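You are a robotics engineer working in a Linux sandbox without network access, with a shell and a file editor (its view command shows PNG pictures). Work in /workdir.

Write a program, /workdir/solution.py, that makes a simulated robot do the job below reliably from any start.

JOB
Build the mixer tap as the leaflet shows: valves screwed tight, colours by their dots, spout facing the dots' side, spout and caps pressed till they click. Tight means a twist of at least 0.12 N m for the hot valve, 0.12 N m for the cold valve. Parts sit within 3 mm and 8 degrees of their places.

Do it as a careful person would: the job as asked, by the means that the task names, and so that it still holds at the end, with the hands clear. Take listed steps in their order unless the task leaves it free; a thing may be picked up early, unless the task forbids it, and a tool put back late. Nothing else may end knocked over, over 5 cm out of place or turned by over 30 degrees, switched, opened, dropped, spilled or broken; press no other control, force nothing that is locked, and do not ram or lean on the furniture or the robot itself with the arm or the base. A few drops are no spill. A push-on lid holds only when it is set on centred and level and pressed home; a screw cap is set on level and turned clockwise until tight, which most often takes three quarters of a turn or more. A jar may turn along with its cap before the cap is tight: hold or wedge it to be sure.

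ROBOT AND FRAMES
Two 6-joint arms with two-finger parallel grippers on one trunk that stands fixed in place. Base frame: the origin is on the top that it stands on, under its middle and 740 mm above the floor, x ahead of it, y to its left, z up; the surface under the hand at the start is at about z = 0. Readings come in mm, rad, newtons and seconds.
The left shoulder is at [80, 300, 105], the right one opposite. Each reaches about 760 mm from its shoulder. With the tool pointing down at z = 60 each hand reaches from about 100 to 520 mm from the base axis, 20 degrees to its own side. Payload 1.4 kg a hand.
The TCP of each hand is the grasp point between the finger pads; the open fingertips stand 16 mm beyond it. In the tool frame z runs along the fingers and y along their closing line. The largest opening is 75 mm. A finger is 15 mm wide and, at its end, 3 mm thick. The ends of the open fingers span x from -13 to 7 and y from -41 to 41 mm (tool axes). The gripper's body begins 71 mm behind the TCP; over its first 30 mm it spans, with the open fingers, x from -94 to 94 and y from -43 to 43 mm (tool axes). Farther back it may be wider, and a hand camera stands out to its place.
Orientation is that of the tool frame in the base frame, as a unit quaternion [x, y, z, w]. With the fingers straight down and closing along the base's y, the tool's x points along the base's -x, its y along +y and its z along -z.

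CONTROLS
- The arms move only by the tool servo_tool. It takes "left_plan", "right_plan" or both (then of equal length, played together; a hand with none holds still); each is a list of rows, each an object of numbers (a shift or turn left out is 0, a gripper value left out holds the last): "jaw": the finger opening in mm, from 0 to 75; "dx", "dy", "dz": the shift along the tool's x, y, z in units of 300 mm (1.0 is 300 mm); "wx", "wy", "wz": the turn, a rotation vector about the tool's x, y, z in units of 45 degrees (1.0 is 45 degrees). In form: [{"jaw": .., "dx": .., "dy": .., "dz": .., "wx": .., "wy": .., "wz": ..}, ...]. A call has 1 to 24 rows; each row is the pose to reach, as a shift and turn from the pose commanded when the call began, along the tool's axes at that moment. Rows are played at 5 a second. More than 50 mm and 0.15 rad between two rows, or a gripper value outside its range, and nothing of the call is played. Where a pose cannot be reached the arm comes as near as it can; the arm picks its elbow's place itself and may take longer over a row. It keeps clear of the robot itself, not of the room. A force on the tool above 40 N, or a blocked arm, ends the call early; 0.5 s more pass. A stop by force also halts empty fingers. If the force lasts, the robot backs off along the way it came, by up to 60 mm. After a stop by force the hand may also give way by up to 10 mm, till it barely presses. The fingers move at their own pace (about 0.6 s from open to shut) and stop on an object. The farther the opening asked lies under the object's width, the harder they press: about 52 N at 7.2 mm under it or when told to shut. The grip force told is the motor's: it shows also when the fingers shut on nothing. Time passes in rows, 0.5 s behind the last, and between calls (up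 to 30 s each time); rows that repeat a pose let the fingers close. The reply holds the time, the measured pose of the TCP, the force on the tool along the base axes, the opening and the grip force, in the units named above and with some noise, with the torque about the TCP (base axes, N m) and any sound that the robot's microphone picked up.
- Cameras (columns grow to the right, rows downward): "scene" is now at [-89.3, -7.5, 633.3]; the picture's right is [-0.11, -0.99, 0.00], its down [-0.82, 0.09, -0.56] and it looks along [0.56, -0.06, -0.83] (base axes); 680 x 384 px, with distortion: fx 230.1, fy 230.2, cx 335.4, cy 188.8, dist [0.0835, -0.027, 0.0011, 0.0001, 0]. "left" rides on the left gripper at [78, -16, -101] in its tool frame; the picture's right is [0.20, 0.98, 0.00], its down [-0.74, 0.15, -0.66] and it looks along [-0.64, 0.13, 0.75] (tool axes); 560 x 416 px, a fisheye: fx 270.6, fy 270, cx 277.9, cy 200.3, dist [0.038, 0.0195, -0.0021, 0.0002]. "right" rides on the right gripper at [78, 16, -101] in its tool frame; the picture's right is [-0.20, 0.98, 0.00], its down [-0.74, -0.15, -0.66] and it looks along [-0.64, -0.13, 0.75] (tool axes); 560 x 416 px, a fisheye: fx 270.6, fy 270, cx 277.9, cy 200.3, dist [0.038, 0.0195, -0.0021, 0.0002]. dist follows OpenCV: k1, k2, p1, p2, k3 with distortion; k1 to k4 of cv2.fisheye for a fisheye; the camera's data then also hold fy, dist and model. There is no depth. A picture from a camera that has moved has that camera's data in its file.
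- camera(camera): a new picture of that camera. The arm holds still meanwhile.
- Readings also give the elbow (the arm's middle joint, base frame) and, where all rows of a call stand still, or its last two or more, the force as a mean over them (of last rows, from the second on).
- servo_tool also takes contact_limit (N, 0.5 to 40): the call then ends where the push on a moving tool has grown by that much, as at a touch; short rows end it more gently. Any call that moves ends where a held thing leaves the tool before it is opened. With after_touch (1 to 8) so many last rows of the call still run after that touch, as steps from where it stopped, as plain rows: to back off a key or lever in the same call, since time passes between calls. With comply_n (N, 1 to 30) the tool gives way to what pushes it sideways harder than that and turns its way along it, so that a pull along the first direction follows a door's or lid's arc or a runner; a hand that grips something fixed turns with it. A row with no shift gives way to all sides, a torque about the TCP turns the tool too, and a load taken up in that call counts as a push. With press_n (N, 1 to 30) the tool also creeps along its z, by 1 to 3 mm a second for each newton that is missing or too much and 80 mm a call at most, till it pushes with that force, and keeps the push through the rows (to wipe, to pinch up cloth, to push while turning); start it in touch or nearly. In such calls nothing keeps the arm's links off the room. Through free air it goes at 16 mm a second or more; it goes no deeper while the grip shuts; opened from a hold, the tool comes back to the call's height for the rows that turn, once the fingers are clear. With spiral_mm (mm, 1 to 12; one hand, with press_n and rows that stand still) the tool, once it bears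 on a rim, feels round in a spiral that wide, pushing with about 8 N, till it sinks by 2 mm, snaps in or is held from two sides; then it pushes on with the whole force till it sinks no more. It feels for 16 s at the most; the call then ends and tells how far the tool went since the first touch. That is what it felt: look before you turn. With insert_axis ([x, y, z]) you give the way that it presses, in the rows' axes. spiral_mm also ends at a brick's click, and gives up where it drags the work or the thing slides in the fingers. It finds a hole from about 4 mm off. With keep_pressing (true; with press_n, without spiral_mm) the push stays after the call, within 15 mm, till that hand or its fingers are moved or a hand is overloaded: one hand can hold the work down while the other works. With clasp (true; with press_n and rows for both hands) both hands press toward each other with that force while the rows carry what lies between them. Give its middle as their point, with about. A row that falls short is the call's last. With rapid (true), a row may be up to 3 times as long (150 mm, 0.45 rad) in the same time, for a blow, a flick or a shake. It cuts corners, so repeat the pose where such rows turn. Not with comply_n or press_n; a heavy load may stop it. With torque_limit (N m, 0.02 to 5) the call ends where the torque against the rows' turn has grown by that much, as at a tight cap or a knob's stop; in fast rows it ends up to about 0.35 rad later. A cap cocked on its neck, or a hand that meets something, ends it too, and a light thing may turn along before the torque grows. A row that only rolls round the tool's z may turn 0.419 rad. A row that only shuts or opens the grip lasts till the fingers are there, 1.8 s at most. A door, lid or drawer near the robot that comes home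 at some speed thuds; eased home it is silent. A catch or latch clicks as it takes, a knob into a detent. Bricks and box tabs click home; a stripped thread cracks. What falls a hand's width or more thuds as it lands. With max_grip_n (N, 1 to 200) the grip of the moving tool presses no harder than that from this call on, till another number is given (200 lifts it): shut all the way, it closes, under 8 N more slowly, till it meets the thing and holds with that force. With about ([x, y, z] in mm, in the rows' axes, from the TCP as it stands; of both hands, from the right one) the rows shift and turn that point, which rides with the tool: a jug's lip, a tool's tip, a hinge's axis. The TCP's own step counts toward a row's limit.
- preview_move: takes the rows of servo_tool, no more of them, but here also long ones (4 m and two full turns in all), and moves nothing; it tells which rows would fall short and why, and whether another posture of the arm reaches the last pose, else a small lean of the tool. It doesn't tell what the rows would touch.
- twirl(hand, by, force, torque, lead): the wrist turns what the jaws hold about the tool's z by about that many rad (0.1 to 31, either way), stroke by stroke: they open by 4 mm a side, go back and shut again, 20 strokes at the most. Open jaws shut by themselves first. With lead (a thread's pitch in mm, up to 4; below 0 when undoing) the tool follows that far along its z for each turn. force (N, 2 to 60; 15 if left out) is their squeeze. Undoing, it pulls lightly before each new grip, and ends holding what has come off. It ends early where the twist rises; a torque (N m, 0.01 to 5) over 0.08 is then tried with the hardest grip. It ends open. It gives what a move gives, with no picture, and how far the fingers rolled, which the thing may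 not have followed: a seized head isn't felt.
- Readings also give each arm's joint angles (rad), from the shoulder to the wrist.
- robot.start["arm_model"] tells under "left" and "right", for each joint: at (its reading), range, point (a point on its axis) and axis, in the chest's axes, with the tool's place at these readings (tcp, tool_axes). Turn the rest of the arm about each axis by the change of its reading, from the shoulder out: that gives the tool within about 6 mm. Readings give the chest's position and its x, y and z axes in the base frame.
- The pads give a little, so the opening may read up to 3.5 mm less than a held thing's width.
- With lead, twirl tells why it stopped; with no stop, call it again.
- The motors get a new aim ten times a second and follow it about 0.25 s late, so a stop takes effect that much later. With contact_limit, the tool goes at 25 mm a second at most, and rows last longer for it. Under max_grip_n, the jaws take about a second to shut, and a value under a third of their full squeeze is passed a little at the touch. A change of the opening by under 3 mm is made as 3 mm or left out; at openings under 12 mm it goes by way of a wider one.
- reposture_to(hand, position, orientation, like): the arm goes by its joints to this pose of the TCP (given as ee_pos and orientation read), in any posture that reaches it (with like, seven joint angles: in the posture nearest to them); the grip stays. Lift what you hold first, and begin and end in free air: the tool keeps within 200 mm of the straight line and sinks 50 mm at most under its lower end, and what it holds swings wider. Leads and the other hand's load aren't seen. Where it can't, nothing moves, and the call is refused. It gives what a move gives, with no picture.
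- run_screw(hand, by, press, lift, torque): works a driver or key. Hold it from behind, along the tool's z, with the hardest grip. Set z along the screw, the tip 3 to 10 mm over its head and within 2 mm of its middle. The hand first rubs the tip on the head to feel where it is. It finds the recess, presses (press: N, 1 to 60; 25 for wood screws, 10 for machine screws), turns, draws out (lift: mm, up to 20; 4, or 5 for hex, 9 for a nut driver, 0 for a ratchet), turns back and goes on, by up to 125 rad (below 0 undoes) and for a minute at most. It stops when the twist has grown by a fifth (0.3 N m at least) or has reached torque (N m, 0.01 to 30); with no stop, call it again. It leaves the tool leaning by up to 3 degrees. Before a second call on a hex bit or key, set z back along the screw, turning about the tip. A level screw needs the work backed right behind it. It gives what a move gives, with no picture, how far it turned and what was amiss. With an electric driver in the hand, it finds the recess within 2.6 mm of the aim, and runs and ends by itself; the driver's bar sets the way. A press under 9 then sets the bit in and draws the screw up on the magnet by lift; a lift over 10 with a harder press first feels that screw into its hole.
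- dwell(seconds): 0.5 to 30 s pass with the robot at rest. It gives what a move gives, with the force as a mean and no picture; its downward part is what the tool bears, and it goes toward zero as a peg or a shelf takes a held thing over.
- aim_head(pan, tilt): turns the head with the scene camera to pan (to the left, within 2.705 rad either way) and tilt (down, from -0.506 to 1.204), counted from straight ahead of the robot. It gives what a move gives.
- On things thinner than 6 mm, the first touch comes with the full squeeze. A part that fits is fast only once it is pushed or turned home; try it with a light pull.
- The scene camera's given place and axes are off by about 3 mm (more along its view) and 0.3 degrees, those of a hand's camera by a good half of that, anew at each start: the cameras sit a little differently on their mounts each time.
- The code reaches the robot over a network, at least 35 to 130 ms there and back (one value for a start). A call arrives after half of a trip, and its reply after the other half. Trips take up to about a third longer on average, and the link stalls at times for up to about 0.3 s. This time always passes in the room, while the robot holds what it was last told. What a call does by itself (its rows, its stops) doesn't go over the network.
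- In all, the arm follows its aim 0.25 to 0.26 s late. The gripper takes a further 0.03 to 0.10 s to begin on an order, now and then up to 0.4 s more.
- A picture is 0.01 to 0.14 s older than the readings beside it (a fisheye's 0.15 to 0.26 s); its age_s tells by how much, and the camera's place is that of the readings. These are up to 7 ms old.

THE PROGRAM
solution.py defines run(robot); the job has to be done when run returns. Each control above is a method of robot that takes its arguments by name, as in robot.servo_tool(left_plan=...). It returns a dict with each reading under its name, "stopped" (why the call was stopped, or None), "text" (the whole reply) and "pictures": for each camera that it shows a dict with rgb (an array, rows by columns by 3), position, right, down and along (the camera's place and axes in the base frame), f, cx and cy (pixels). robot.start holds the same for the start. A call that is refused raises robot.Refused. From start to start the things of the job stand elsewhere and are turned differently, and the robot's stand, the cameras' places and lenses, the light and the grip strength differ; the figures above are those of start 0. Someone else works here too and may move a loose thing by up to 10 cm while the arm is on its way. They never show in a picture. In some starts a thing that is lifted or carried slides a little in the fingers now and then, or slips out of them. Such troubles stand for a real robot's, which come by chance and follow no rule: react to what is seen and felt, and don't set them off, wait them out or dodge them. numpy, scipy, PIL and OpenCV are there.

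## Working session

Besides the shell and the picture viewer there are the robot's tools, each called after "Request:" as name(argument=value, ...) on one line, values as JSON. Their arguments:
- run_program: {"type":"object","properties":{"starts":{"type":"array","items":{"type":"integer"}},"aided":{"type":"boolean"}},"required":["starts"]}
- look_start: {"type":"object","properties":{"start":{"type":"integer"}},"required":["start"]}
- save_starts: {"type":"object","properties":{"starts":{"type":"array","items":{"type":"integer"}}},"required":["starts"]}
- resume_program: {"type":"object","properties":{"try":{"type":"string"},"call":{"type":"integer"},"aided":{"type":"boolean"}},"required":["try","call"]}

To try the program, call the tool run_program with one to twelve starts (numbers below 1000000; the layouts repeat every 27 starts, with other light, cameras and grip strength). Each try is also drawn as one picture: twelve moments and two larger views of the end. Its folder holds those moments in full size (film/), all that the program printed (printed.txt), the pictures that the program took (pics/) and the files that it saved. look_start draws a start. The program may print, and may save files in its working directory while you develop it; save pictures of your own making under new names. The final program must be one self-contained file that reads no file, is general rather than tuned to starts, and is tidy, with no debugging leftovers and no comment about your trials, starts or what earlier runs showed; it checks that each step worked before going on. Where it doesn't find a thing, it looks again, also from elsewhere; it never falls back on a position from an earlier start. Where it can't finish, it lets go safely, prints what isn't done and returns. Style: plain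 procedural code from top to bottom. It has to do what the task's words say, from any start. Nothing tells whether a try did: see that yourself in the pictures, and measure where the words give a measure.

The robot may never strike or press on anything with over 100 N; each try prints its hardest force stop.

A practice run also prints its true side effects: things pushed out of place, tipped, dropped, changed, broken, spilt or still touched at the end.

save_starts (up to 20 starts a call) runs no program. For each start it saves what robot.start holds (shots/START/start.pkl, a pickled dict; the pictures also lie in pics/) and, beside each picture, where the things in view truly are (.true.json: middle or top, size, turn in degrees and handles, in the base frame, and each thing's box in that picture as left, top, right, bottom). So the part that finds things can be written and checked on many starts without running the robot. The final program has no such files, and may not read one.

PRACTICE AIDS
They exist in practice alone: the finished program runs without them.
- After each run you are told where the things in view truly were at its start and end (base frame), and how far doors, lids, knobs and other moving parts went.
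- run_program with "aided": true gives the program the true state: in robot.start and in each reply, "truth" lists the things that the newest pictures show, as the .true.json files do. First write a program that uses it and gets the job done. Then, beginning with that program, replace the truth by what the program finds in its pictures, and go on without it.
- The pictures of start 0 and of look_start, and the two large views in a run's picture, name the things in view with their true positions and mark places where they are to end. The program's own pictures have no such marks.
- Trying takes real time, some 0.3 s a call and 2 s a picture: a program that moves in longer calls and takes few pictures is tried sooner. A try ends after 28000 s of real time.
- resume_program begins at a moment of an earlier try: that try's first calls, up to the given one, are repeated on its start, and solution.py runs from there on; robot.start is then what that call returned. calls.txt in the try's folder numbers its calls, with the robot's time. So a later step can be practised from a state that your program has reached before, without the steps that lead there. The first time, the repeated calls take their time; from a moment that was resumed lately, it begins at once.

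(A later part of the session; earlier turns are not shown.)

```bash
cd /workdir && python3 summ.py 028 | cut -c1-1300
```

```text
028_start1 o inspect!55 o14 inspect!99 o inspect!104 calls 494 cpu 108 | 104:va-ho L~ refit!106 pick_up!106 L~ o inspect!127 L z-0.2 | 199:va-co L~ o inspect!220 L held@239 held@251 held@262 b? z-0.0 | 323:co-ho L z-1.2 | 354:co-co R z-0.4 | 389:ha-ho L z-0.6 | 419:ha-co L z1.70 | 450:ca-ho R h? p10 p16 p23 p30 press_home!489 z1.08 put_in_place!492 FAILED
028_start2 STOP@2(the arm was blocked (forearm on somethin) o inspect!57 o28 inspect!151 calls 282 cpu 98 | 151:va-ho L~ o inspect!174 L held@195 z-0.5 | 254:va-co L~ pick_up!265 o inspect!268 L~ pick_up!278 o inspect!281 NOPLAN FAILED
028_start3 o36 calls 246 cpu 64 | 158:va-ho L put_in_place!170 o inspect!182 L z-1.0 | 245:va-co NOPLAN FAILED
028_start5 STOP@2(the arm was blocked (forearm on somethin) o inspect!58 o inspect!62 o inspect!67 calls 203 cpu 63 | 67:va-ho L~ pick_up!78 o inspect!81 L~ pick_up!91 o inspect!93 L held@115 held@127 held@137 z0.28 | 191:va-co L~ STOP@197(the force on the tool passed its limit a) pick_up!199 o inspect!201 NOPLAN FAILED
028_start7 o inspect!59 o7 inspect!81 o2 inspect!87 o inspect!90 calls 687 cpu 109 | 90:va-ho L z-0.6 | 160:va-co L held@179 z0.01 | 242:co-ho L z-0.7 | 276:co-co L z-1.0 | 309:ha-ho L z-0.2 | 339:ha-co L z-0.4 | 368:ca-ho L held@393 p10 p16 p23 snap z0.52 | 406:ca-co L p10 p16 snap z-0.1 | 434:sp-No R refit!437 pick_up!437 o2 inspect!442 STOP@443(the force on the tool passed its limit a) o2 STOP@448(the force on the tool passed its limit a) o5 STOP@461(the force on the tool passed its limit a) o STOP@464(the force on the tool passed its limit a) STOP@465(the force on the tool passed its limit a) o STOP@472(the force on the tool passed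 its limit a) STOP@473(the force on the tool passed its limit a) o STOP@478(the force on the tool passed its limit a) STOP@479(the force on the tool passed its limit a) o4 STOP@493(the force on the tool passed its limit a) STOP@494(the force on the tool passed its limit a) o5 STOP@514(the force on the tool passed its limit a) STOP@515(the arm was blocked (hand on something o) o4 STOP@529(the force on the tool passed its limit a) o14 x o9 x o7 x o4 STOP@641(the force on the tool passed its limit a) o16 FAILED
028_start9 o inspect!59 o6 inspect!75 o inspect!80 calls 446 cpu 47 | 80:va-ho L z-0.1 | 152:va-co L h? held@173 h? h? held@184 held@197 z-1.6 | 257:co-ho L z-1.3 | 292:co-co R z-0.5 | 328:ha-ho L refit!332 pick_up!332 R z-0.7 | 366:ha-co o inspect!371 L held@394 z-0.9 | 414:ca-ho L h? p10 p16 p23 STOP@440(the force on the tool passed its limit a) p30 press_home!442 z-0.3 put_in_place!445 FAILED
```

```bash
cd /workdir && wc -l src/*.py && cat src/a_kin.py src/b_space.py src/c_plan.py
```

```text
  166 src/a_kin.py
  217 src/b_space.py
  176 src/c_plan.py
  121 src/d_move.py
  147 src/e_picture.py
  115 src/f_search.py
  175 src/g_outline.py
   60 src/h_survey.py
  113 src/i_calibrate.py
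  212 src/j_find.py
  137 src/k_handle.py
  184 src/l_mount.py
   16 src/z_run.py
 1839 total
"""Builds the mixer tap: valves, covers, cross handles, caps, spout. Lengths in mm, angles in rad."""
import cv2
import numpy as np
from scipy.optimize import least_squares
from scipy.spatial.transform import Rotation

UP = np.array([0.0, 0.0, 1.0])
FLAT = np.array([1.0, 1.0, 0.0])
SIDE = {"left": 1.0, "right": -1.0}
OTHER = {"left": "right", "right": "left"}

# Per hand: calibration, commanded pose, camera mount, the part it holds and postures it could not get to.
ARM = {hand: dict(fix=np.zeros(15), calibrated=False, aim=None, mount=None, held=None, barred=[]) for hand in SIDE}
# The robot, its newest readings, and what is known of the table.
NOW = {}
WORLD = dict(board=None, board_guess=None, board_views=[], edges=None, fixtures={}, parts=[], cells=[], spots=[], unseen=[], clutter=55.0)


# ------------------------------------------------------------------ geometry

def unit(v):
    v = np.asarray(v, float)
    return v / (np.linalg.norm(v, axis=-1, keepdims=True) + 1e-12)


def length(v):
    return np.linalg.norm(v, axis=-1)


def rot(axis, angle):
    """Rotation matrices about a coordinate axis."""
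    angle = np.asarray(angle, float)
    i, j = (axis + 1) % 3, (axis + 2) % 3
    R = np.zeros(angle.shape + (3, 3))
    R[..., axis, axis] = 1
    R[..., i, i] = R[..., j, j] = np.cos(angle)
    R[..., j, i] = np.sin(angle)
    R[..., i, j] = -np.sin(angle)
    return R


def turn(vector):
    return Rotation.from_rotvec(vector).as_matrix()


def turn_vector(R):
    return Rotation.from_matrix(R).as_rotvec()


def turn_onto(a, b):
    """The shortest rotation that takes direction a onto direction b."""
    axis = np.cross(unit(a), unit(b))
    return turn(unit(axis + 1e-9) * np.arctan2(length(axis), unit(a) @ unit(b)))


def yaw_of(R):
    return np.arctan2(R[1, 0] - R[0, 1], R[0, 0] + R[1, 1])


def tilt_of(R):
    return np.arccos(np.clip(R[2, 2], -1, 1))


def tool_axes(yaw, pitch):
    """Fingers down, then leaned toward the heading yaw by pitch; they close across that heading."""
    return rot(2, yaw) @ rot(1, -np.asarray(pitch)) @ np.diag([-1.0, 1.0, -1.0])


def chain(a, b):
    """Poses are (position, axes). Returns pose b, given in the frame of pose a, in a's outer frame."""
    return a[0] + (a[1] @ b[0][..., None])[..., 0], a[1] @ b[1]


def inverse(a):
    R = np.swapaxes(a[1], -1, -2)
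    return -(R @ a[0][..., None])[..., 0], R


def shifted(pose, shift):
    return pose[0] + shift, pose[1]


# ------------------------------------------------------------------ arm kinematics

UPPER, FORE, FORE_BEND, WRIST, HAND, CRANK = 264.0, 252.24, 0.2402, 73.9, 166.4, 43.8
JOINT_LOW = np.array([-2.583, -1.536, 0.035, -1.536, 0.035, -2.059])
JOINT_HIGH = np.array([3.019, 2.059, 3.054, 1.536, 3.107, 2.059])
HOME = np.array([0.0, 0.43, 1.27, np.pi - 1.7, np.pi / 2, 0.0])


def arm_foot(hand):
    return np.array([60.0, 300.0 * SIDE[hand], 0.0])


def forward(hand, q):
    """The tool pose as the motors read it, and the points along the arm."""
    s = SIDE[hand]
    swing = rot(2, -s * q[..., 0])
    shoulder = arm_foot(hand) + 105 * UP + 20 * swing[..., 0]
    elbow = shoulder + UPPER * (swing @ rot(1, q[..., 1]))[..., 2]
    wrist = elbow + FORE * (swing @ rot(1, q[..., 1] + q[..., 2] - FORE_BEND))[..., 2]
    link = swing @ rot(1, q[..., 1] + q[..., 2] + q[..., 3])
    knuckle = wrist + WRIST * link[..., 2]
    R = link @ rot(0, -s * (q[..., 4] - np.pi / 2)) @ rot(2, -s * q[..., 5])
    return (knuckle + HAND * R[..., 2] + CRANK * R[..., 0], R), (shoulder, elbow, wrist, knuckle, link)


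def backward(hand, pose):
    """Joint angles for a pose, and how far the elbow is from being stretched out."""
    s = SIDE[hand]
    p, R = pose
    c = p - HAND * R[..., 2] - CRANK * R[..., 0] - arm_foot(hand) - 105 * UP
    swing = np.arctan2(c[..., 1], c[..., 0])
    M = rot(2, -swing) @ R
    pitch = np.arctan2(M[..., 0, 2], M[..., 2, 2]) % (2 * np.pi)
    out = np.hypot(c[..., 0], c[..., 1]) - 20 - WRIST * np.sin(pitch)
    high = c[..., 2] - WRIST * np.cos(pitch)
    cosine = (out ** 2 + high ** 2 - UPPER ** 2 - FORE ** 2) / (2 * UPPER * FORE)
    bend = np.arccos(np.clip(cosine, -1, 1))
    lift = np.arctan2(out, high) - np.arctan2(FORE * np.sin(bend), UPPER + FORE * np.cos(bend))
    q = [-s * swing, lift, bend + FORE_BEND, pitch - lift - bend - FORE_BEND,
         np.pi / 2 + s * np.arcsin(np.clip(M[..., 1, 2], -1, 1)), -s * np.arctan2(M[..., 1, 0], M[..., 1, 1])]
    return np.stack(q, -1), np.where(cosine > 1, 1 - cosine, bend / 2) - 0.04


def true_pose(hand, q, fix=None):
    """Where the tool really is at these joint readings. fix: joint offsets, arm shift, camera shift and turn."""
    fix = ARM[hand]["fix"] if fix is None else fix
    return shifted(forward(hand, q + fix[:6])[0], fix[6:9])


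def joints_for(hand, pose):
    """Joint readings that put the real tool at a pose, and the room left to the nearest limit."""
    fix = ARM[hand]["fix"]
    real, slack = backward(hand, shifted(pose, -fix[6:9]))
    q = real - fix[:6]
    return q, np.minimum(joint_room(hand, q), slack)


def joint_room(hand, q):
    real = q + ARM[hand]["fix"][:6]
    room = np.minimum(np.minimum(q, real) - JOINT_LOW, JOINT_HIGH - np.maximum(q, real)).min(-1) - 0.01
    return np.minimum(room, (q[..., 2] - FORE_BEND) / 2 - 0.04)


def true_camera(hand, q, fix=None):
    fix = ARM[hand]["fix"] if fix is None else fix
    return chain(chain(true_pose(hand, q, fix), ARM[hand]["mount"]), (fix[9:12], turn(fix[12:15])))


def read_pose(hand):
    return np.array(NOW[hand + "_ee_pos"], float), Rotation.from_quat(NOW[hand + "_orientation"]).as_matrix()


def joints(hand):
    return backward(hand, read_pose(hand))[0]


def tool_pose(hand):
    return true_pose(hand, joints(hand))


def opening(hand):
    return NOW[hand + "_grip_width"]


# ------------------------------------------------------------------ shapes

# A part's frame has its origin under its foot and z along its axis. The spout's outlet lies toward -y.
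# The board's frame has x from the red dot to the blue one, and the dots toward -y.
SOCKET_X = {"hot": -75.0, "cold": 75.0, None: 0.0}
SOCKET_TOP = 61.0
STEPS = [(kind, side) for kind in ("valve", "cover", "handle", "cap") for side in ("hot", "cold")] + [("spout", None)]
SEAT_Z = {"valve": 42.0, "cover": 62.0, "handle": 88.5, "cap": 105.5, "spout": 43.0}
STEM_TOP = 112.0
BLOCK_HOLES = (-40.0, 40.0)
HOLE_FLOOR = 7.0
SPOUT_ARC = np.array([[0, 45 * np.cos(a) - 45, 104.7 + 45 * np.sin(a)] for a in np.linspace(0, np.pi, 19)])
SPOUT_LINE = np.vstack([[0, 0, 35], SPOUT_ARC[::3], [0, -90, 76]])


def solid(centre, half, R=np.eye(3), radius=0.0):
    """A box, grown by a radius across its z: also an upright cylinder."""
    return np.asarray(centre, float), np.asarray(half, float), R, float(radius)


def rod(a, b, radius):
    a, b = np.asarray(a, float), np.asarray(b, float)
    return solid((a + b) / 2, [0, 0, length(b - a) / 2], turn_onto(UP, b - a), radius)


def column(low, high, radius, x=0.0, y=0.0):
    return solid([x, y, (low + high) / 2], [0, 0, (high - low) / 2], radius=radius)


def moved(solids, pose):
    return [(pose[0] + pose[1] @ c, half, pose[1] @ R, radius) for c, half, R, radius in solids]


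def solid_distance(shape, P):
    centre, half, R, radius = shape
    q = np.abs((P - centre) @ R) - half
    x, y, z = q[..., 0], q[..., 1], q[..., 2]
    across = np.hypot(np.maximum(x, 0), np.maximum(y, 0)) + np.minimum(np.maximum(x, y), 0) - radius
    return np.hypot(np.maximum(across, 0), np.maximum(z, 0)) + np.minimum(np.maximum(across, z), 0)


SOLIDS = {
    "valve": [column(0, 19, 9), column(19, 34, 12), column(34, 46, 6.5), column(46, 70, 3.2)],
    "cover": [column(0, 18, 18.5), column(18, 26, 14)],
    "handle": [column(0, 17, 11), rod([-29, 0, 8.5], [29, 0, 8.5], 6), rod([0, -29, 8.5], [0, 29, 8.5], 6)],
    "cap": [column(0, 12.5, 9.5)],
    "spout": [column(0, 18, 10), column(18, 35, 16)] + [rod(a, b, 10) for a, b in zip(SPOUT_LINE, SPOUT_LINE[1:])],
    "board": [solid([0, 0, 7.5], [134.5, 54.4, 7.5]), solid([0, 0, 25.5], [100, 26, 10.5])]
             + [column(30, SOCKET_TOP, 19, x) for x in SOCKET_X.values()],
    "block": [solid([0, 0, 13], [75, 30, 13])],
    "stand": [solid([0, 0, 13], [35, 30, 13]), solid([0, -68, 3], [19.5, 39, 3]), column(0, 82, 8, 0, -90)],
    "leaflet": [solid([0, -24, 130], [210, 10, 150], rot(0, -0.468)), solid([0, 25, 50], [210, 72, 50]),
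                solid([0, 35, 160], [210, 42, 70])],
    "wall": [solid([0, 300, 400], [2000, 300, 600])],
}
# Balls (x, y, z, radius) that fill a part while it is carried.
BALLS = {
    "valve": np.array([[0, 0, z, r] for z, r in ((6, 9), (14, 9), (26, 12), (40, 7), (52, 5), (65, 5))], float),
    "cover": np.array([[x, y, 11, 11] for x, y in ((8, 0), (-8, 0), (0, 8), (0, -8))] + [[0, 0, 14, 13]], float),
    "handle": np.array([[x, y, 8.5, 8] for x, y in ((0, 0), (22, 0), (-22, 0), (0, 22), (0, -22))], float),
    "cap": np.array([[x, y, 6, 6] for x, y in ((4, 0), (-4, 0), (0, 4), (0, -4))], float),
    "spout": np.array([[0, 0, 9, 10], [0, 0, 26, 16], [0, 0, 55, 11], [0, 0, 80, 11], [0, -90, 85, 12]]
                      + [[*p, 12] for p in SPOUT_LINE[1:-1]], float),
}
POST = [column(0, 35, 50), column(0, 110, 38), rod([-3, 0, 100], [-180, 0, 640], 22)]
FINGER = np.array([(x, r, z, r) for z, r, back, count in (
    (14.5, 1.5, -11, 4), (9, 2, -18, 5), (2, 2.5, -25, 5), (-6, 3.5, -33, 5), (-15, 5, -42, 4), (-26, 7, -54, 4),
    (-38, 10, -74, 4), (-52, 14, -99, 4)) for x in np.linspace(5 - r, back + r, count)])
ARM_RADII = np.array([39.0] * 5 + [37.0] * 5 + [45.0, 37.0, 37.0, 37.0])


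def tool_balls(hand, jaw):
    """Balls that fill the fingers, the gripper's body and the camera, in the tool frame."""
    finger, s = FINGER + [0, jaw / 2, 0, 0], SIDE[hand]
    body = [(x, y, -72, 12) for x in (-90, -65, -37, -9) for y in (-39, -13, 13, 39)]
    body += [(-44, 0, z, 31) for z in (-100, -125, -150, -175)] + [(-86, 0, -95, 18), (85, -17 * s, -105, 18)]
    body += [(85 - d, -17 * s * (1 - d / 130), -105 - 0.15 * d, 7) for d in (22, 36, 50, 64, 78, 92)]
    return np.vstack([finger, finger * [1, -1, 1, 1], body])


def arm_balls(hand, q):
    fix = ARM[hand]["fix"]
    pose, (shoulder, elbow, wrist, knuckle, link) = forward(hand, q + fix[:6])
    knee = wrist - 245 * (link @ rot(1, -q[..., 3]))[..., 2]
    points = [shoulder + t * (elbow - shoulder) for t in (0.2, 0.4, 0.6, 0.8, 1)]
    points += [knee + t * (wrist - knee) for t in (0, 0.2, 0.4, 0.6, 0.8, 1)]
    points += [wrist + 35 * link[..., 2], knuckle - 55 * link[..., 0], knuckle - 78 * link[..., 0]]
    share = np.linspace(0, 1, len(points))[:, None]
    return shifted(pose, fix[6:9]), np.stack(points, -2) + share * fix[6:9]


def arm_mount(hand):
    return [column(0, 150, 68, *arm_foot(hand)[:2]), solid(arm_foot(hand), [48, 118, 62])]


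def arm_solids(hand, q):
    (p, R), A = arm_balls(hand, q)
    tool = [solid([-46, 0, -90], [54, 62, 106]), rod([0, 0, -115], [104, -17 * SIDE[hand], -105], 22)]
    return ([rod(A[0], A[4], 40), rod(A[5], A[10], 42), rod(A[10], A[13], 45)] + moved(tool, (p, R))
            + [solid(a, [0, 0, 40], radius=40) for a in A[[4, 5, 10, 13]]])


def table_solids(*without):
    """The fixtures and every part that is not in a hand, less the parts and fixtures' poses named."""
    things = [(name.split()[0], pose, pose) for name, pose in WORLD["fixtures"].items()]
    things += [(part["kind"], part["pose"], part) for part in WORLD["parts"] if part["pose"]]
    return [s for kind, pose, thing in things if not any(thing is w for w in without) for s in moved(SOLIDS[kind], pose)]


def obstacles(hand, *without, other=None):
    other = joints(OTHER[hand]) if other is None else other
    return table_solids(*without) + POST + arm_mount(OTHER[hand]) + arm_solids(OTHER[hand], other)


def load_balls(kind, in_hand):
    balls = BALLS[kind].copy()
    balls[:, :3] = in_hand[0] + balls[:, :3] @ in_hand[1].T
    return balls


def clearance(hand, q, jaw, solids, load=None, slack=0.01, on_table=False):
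    """The tool's height over the table, and the arm's least gap to all else. slack widens the tool far from the TCP."""
    (p, R), arm = arm_balls(hand, np.atleast_2d(q))
    balls = tool_balls(hand, jaw)
    fingers, count = 2 * len(FINGER), len(balls)
    if load is not None:
        balls = np.vstack([balls, load])
    tool = p[:, None] + balls[:, :3] @ R.transpose(0, 2, 1)
    tool_radii = balls[:, 3] + slack * length(balls[:, :3])
    P, radii = np.concatenate([tool, arm], 1), np.r_[tool_radii, ARM_RADII]
    gap = P[..., 2] - radii
    if on_table:
        gap[:, :fingers] += 4
    height = gap[:, :len(balls)].min(1)
    gap[:, :len(balls)] = 999
    low, high = P.min(1) - 70, P.max(1) + 70
    for shape in solids:
        extent = np.abs(shape[2]) @ (shape[1] + shape[3] * FLAT)
        near = np.nonzero(((low < shape[0] + extent) & (high > shape[0] - extent)).all(1))[0]
        if len(near):
            gap[near] = np.minimum(gap[near], solid_distance(shape, P[near]) - radii)
    gaps = [gap.min(1), (solid_distance(POST[2], arm[:, 10:]) - ARM_RADII[10:] - 25).min(1)]
    gaps += [(solid_distance(shape, tool) - tool_radii).min(1) for shape in arm_mount(hand)]
    rest = np.r_[fingers + 16:len(balls), 0, fingers - 1, fingers:count - 11:3]
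    gaps += [(length(tool[:, rest, None] - arm[:, None, :8]) - tool_radii[rest, None] - ARM_RADII[:8]).min((1, 2))]
    return np.c_[height, np.min(gaps, 0)]


# ------------------------------------------------------------------ paths through free air

LEVERS = np.array([600, 550, 450, 260, 200, 130.0])
RANDOM = np.random.default_rng(1)


def joint_line(a, b):
    count = int(np.ceil(np.abs((b - a) * LEVERS).sum() / 20)) + 1
    return a + np.linspace(0, 1, count + 1)[:, None] * (b - a)


def plan_path(hand, start, goal, jaw, solids, load, margin, slack):
    """Corners of a joint path that keeps the margin, or near its ends what gap the ends have. Two random trees."""
    ends = np.array([start, goal])
    end_gaps = clearance(hand, ends, jaw, solids, load, slack)

    def free(Q):
        near_ends = (end_gaps - 1.5 + length((Q[:, None] - ends) * LEVERS)[..., None] * [0.3, 0.12]).min(1)
        return (clearance(hand, Q, jaw, solids, load, slack) >= np.minimum([margin + WORLD["clutter"], margin], near_ends)).all(1)

    def joined(a, b):
        Q = joint_line(a, b)
        return free(Q[2::5]).all() and free(Q).all() if len(Q) > 12 else free(Q).all()

    def grow(tree, toward, limit):
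        i = np.argmin(length((np.array(tree[0]) - toward) * LEVERS))
        Q = joint_line(tree[0][i], toward)
        good = free(Q[:limit])
        count = len(good) if good.all() else np.argmin(good) - 1
        if count < 2:
            return False, None
        tree[0].append(Q[count - 1])
        tree[1].append(i)
        return count == len(Q), Q[count - 1]

    if joined(start, goal):
        return [start, goal]
    low, high = np.maximum(JOINT_LOW + 0.1, ends.min(0) - 0.9), np.minimum(JOINT_HIGH - 0.1, ends.max(0) + 0.9)
    low[2] = max(low[2], FORE_BEND + 0.2)
    trees = [([start], [-1]), ([goal], [-1])]
    for step in range(700):
        tree, other = trees[step % 2], trees[1 - step % 2]
        nearby = tree[0][RANDOM.integers(len(tree[0]))] + RANDOM.normal(0, 0.2, 6)
        new = grow(tree, RANDOM.uniform(low, high) if step % 3 else np.clip(nearby, low, high), 25)[1]
        if new is not None and grow(other, new, None)[0]:
            break
    else:
        return None
    halves = []
    for nodes, parents in trees:
        i, half = len(nodes) - 1, []
        while i >= 0:
            half.append(nodes[i])
            i = parents[i]
        halves.append(half)
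    path = halves[0][::-1] + halves[1][1:]
    for _ in range(30):
        if len(path) > 2:
            i, j = np.sort(RANDOM.choice(len(path) - 1, 2, replace=False))
            a, b = (path[k] + RANDOM.random() * (path[k + 1] - path[k]) for k in (i, j))
            if joined(a, b):
                path = path[:i + 1] + [a, b] + path[j + 1:]
    corners, i = [start], 0
    while i < len(path) - 1:
        i = next((j for j in range(len(path) - 1, i + 1, -1) if joined(path[i], path[j])), i + 1)
        corners.append(path[i])
    return corners


# ------------------------------------------------------------------ choosing grasps

PAD = np.array([-3.0, 0.0, 7.0])
BACK_OFF = 45.0
YAWS = np.radians(np.arange(-180, 180, 15.0))
# How far a part is lifted when picked, and where its foot hovers before it goes in.
LIFT = {"valve": 32.0, "cover": 20.0, "handle": 20.0, "cap": 20.0, "spout": 30.0}
ENTRY_Z = {"valve": SOCKET_TOP, "cover": STEM_TOP, "handle": STEM_TOP, "cap": STEM_TOP, "spout": SOCKET_TOP}
HOVER = 7.0
PAST = {"valve": 55.0, "cover": 65.0, "handle": 92.0, "cap": 109.0, "spout": 56.0}
LYING = np.radians(8)
SYMMETRY = {"valve": YAWS, "cover": YAWS, "cap": YAWS, "handle": YAWS[::6], "spout": np.zeros(1)}


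def working_hands():
    return [hand for hand in SIDE if ARM[hand]["calibrated"]]


def rate(hand, poses, jaw, solids, load=None, on_table=False):
    """A score for each tool pose from the room in its joints and around it; far below zero where it won't do."""
    q, room = joints_for(hand, poses)
    score = np.full(room.shape, -99.0)
    reached = room > 0.012
    for barred in ARM[hand]["barred"]:
        reached &= length((q - barred) * LEVERS) > 45
    if reached.any():
        gap = clearance(hand, q[reached], jaw, solids, load, on_table=on_table).min(1)
        merit = 1.5 * np.sqrt(np.minimum(room[reached], 0.25) / 0.25) + 1.5 * np.sqrt(np.clip(gap / 10, 0, 1))
        score[reached] = np.where(gap > 1.0, merit - 3, -99)
    return score


def backed(poses, distance):
    return poses[0] - distance * poses[1][..., 2], poses[1]


def some(poses, index):
    return poses[0][index], poses[1][index]


def around(points, axes, floor):
    """Tool poses that have these points between the pads, as deep as the fingertips allow above the floor."""
    p = points - axes @ PAD
    lowest = p[..., 2] + np.minimum(-11 * axes[..., 2, 0], 5 * axes[..., 2, 0]) + 16 * axes[..., 2, 2]
    back = np.maximum(floor - lowest, 0) / np.maximum(-axes[..., 2, 2], 0.3)
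    return p - back[..., None] * axes[..., 2], axes


def grasp_families(kind, rough):
    """Rows of: turns about the part's axis, height on it, lean, width, opening, skew and how well the grip is liked.

    Rough grasps serve only to shift a part on the table. A skewed one turns a lying valve as the fingers shut."""
    leans = (-25, -15, 0, 10, 20, 30, 38, 44, 47, 50, 53)
    if kind == "valve" and rough:
        return [(YAWS, z, sign * lean, width, jaw + abs(skew) / 3, skew, -abs(lean - 100) / 100 - abs(skew) / 30 - cost)
                for z, width, jaw, cost in ((27.5, 24, 42, 0), (27.5, 24, 32, 0.5), (9, 18, 32, 0.6), (52, 10, 24, 1))
                for lean in (55, 75, 98, 120, 135, 143) for sign in (-1, 1) for skew in (-45, -25, 0, 25, 45)]
    if kind == "valve":
        return [(YAWS, 27.5, lean, 24, jaw, 0, -min(abs(lean), 60) / 100 - cost) for jaw, cost in ((42, 0), (33, 0.5))
                for lean in (*range(-75, -50, 3), *range(-45, 61, 15), *range(66, 80, 3))]
    if kind == "handle":
        return [(YAWS[first::6], 8.5, lean, width, jaw, 0, -abs(lean - 20) / 50 - cost)
                for first, width, jaw, cost in ((0, 57, 75, 0), (3, 30, 48, 1.2)) for lean in leans]
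    if kind == "spout":
        return [([yaw], z, lean, 18, 36, 0, -z / 80 - abs(abs(lean) - 60) / 60)
                for z in (48, 65, 85) for yaw in YAWS for lean in (-90, -75, -60, -45, 30, 45, 60, 75, 90)]
    z, width = (6, 37) if kind == "cover" else (4, 19)
    return [(YAWS, z + high, lean, width, width + spare, 0, -abs(lean - 20) / 50 - high / 8 - (spare < 18) / 2)
            for lean in leans for spare in (18, 10) for high in (0, 8 if kind == "cover" else 3)]


def picks(hand, part, pose, solids, rough=False):
    """The best way to take the part at this pose, for each family of grasps that has one."""
    kind = part["kind"]
    families = grasp_families(kind, rough and tilt_of(pose[1]) > 0.5)
    family = np.concatenate([[i] * len(row[0]) for i, row in enumerate(families)])
    z, lean, width, jaw, skew, merit = np.array([row[1:] for row in families])[family].T
    points = pose[0] + z[:, None] * pose[1][:, 2]
    gripped = rot(2, np.radians(skew)) @ pose[1]
    axes = gripped @ tool_axes(np.concatenate([row[0] for row in families]), np.radians(lean))
    tools = around(points, axes, pose[0][2] + 22 if kind == "valve" and tilt_of(pose[1]) < 0.5 else 2.0)
    askew = np.abs(axes[:, 2, 1])
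    score = np.where((axes[:, 2, 2] < 0.02) & (askew < (0.55 if rough else 0.3)), merit - 2 * askew, -99)
    score[joints_for(hand, shifted(tools, LIFT[kind] * UP))[1] < 0.012] = -99
    solids = solids + moved(SOLIDS[kind], pose)
    for size in set(jaw):
        for distance in (0, BACK_OFF, 18):
            k = np.nonzero((score > -50) & (jaw == size))[0]
            rating = rate(hand, backed(some(tools, k), distance), size, solids, on_table=True)
            score[k] += np.where(rating < -50, -99, rating * (0.6 if distance == 0 else 0.2))
    found = []
    for i in set(family[score > -50]):
        k = np.argmax(np.where(family == i, score, -999))
        in_hand = chain(inverse(some(tools, k)), (points[k] - z[k] * gripped[k, :, 2], gripped[k]))
        found.append(dict(hand=hand, tool=some(tools, k), in_hand=in_hand, width=width[k], jaw=jaw[k], score=score[k]))
    return sorted(found, key=lambda pick: -pick["score"])


def rate_places(hand, kind, in_hand, width, poses, rise, solids, on_table=False):
    """Scores for setting a held part down at these poses from the height rise, and for letting go there."""
    tools = chain(poses, inverse(in_hand))
    score = rate(hand, shifted(tools, rise * UP), width, solids, load_balls(kind, in_hand))
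    for way, share in ((tools, 0.7), (backed(tools, 25), 0.1)):
        k = score > -50
        rating = rate(hand, some(way, k), width + 12, solids, on_table=on_table)
        score[k] += np.where(rating < -50, -99, rating * share)
    return score


def seat_poses(kind, side):
    """All poses of a part at its place on the board. A valve first rests on top of its thread."""
    turns = SYMMETRY[kind]
    return chain(WORLD["board"], (np.tile([SOCKET_X[side], 0, SEAT_Z[kind] + 5 * (kind == "valve")], (len(turns), 1)), rot(2, turns)))


def best_seat(hand, kind, side, in_hand, width, solids):
    seats = seat_poses(kind, side)
    score = rate_places(hand, kind, in_hand, width, seats, ENTRY_Z[kind] + HOVER + 3 - seats[0][0, 2], solids)
    return score.max(), some(seats, score.argmax())


def direct_plan(part, pose, side):
    """The best pick, with either hand, from which the part can go straight to its seat."""
    best = None
    for hand in working_hands():
        solids = obstacles(hand, part, other=PARK)
        for pick in picks(hand, part, pose, solids):
            if best and pick["score"] < best["score"]:
                break
            score, seat = best_seat(hand, part["kind"], side, pick["in_hand"], pick["width"], solids)
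            if score > -50 and (not best or score + pick["score"] > best["score"]):
                best = dict(pick, score=score + pick["score"], seat=seat)
    return best


def spot_poses(kind, pose):
    """A part, now at rest at this pose, set on every bare spot of the table at every turn."""
    foot, axes = pose
    gaps = np.min([solid_distance(shape, WORLD["spots"] + 10 * UP) for shape in table_solids() + POST], 0)
    spots, height = WORLD["spots"][gaps > 50], np.zeros(3)
    if kind == "valve":
        level = tool_axes(np.arctan2(*axes[1::-1, 2]), 0)[:, 0] * -np.cos(LYING) - UP * np.sin(LYING)
        axes, height = turn_onto(axes[:, 2], level) @ axes, 11.7 * UP
    turned = np.tile(rot(2, YAWS) @ axes, (len(spots), 1, 1))
    return np.repeat(spots, len(YAWS), 0) + height - turned[:, :, 2] * 30 * (kind == "valve"), turned


def detour_plan(part, side):
    """A pick and a bare spot of the table from which the part can then go straight to its seat."""
    kind, foot = part["kind"], part["pose"][0]
    poses = spot_poses(kind, part["pose"])
    turned = poses[1]
    handy = {}
    for hand in SIDE:
        heading = -turned[:, :, 2] if kind == "valve" else poses[0] - arm_foot(hand)
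        lean = np.radians(45 if kind == "valve" else 20)
        room = joints_for(hand, (poses[0] + 15 * UP, tool_axes(np.arctan2(heading[:, 1], heading[:, 0]), lean)))[1]
        handy[hand] = np.clip(room, 0, 0.25) * 4
    options = []
    for hand in working_hands():
        solids = obstacles(hand, part, other=PARK)
        for pick in picks(hand, part, part["pose"], solids, rough=True)[:6:2]:
            k = np.nonzero(np.maximum(*handy.values()) > 0.3)[0]
            score = pick["score"] + rate_places(hand, kind, pick["in_hand"], pick["width"], some(poses, k), 30, solids, True)
            score -= length(poses[0][k] - foot) / 600
            options += [(value, i, pick) for value, i in zip(score, k) if value > -50]
    best = None
    for hand in SIDE:
        options.sort(key=lambda option: -option[0] - handy[hand][option[1]] - RANDOM.random())
        for value, i, pick in options[:30]:
            onward = direct_plan(part, some(poses, i), side)
            if onward and (not best or value + onward["score"] > best["score"]):
                best = dict(pick, score=value + onward["score"], spot=some(poses, i))
    return best
```

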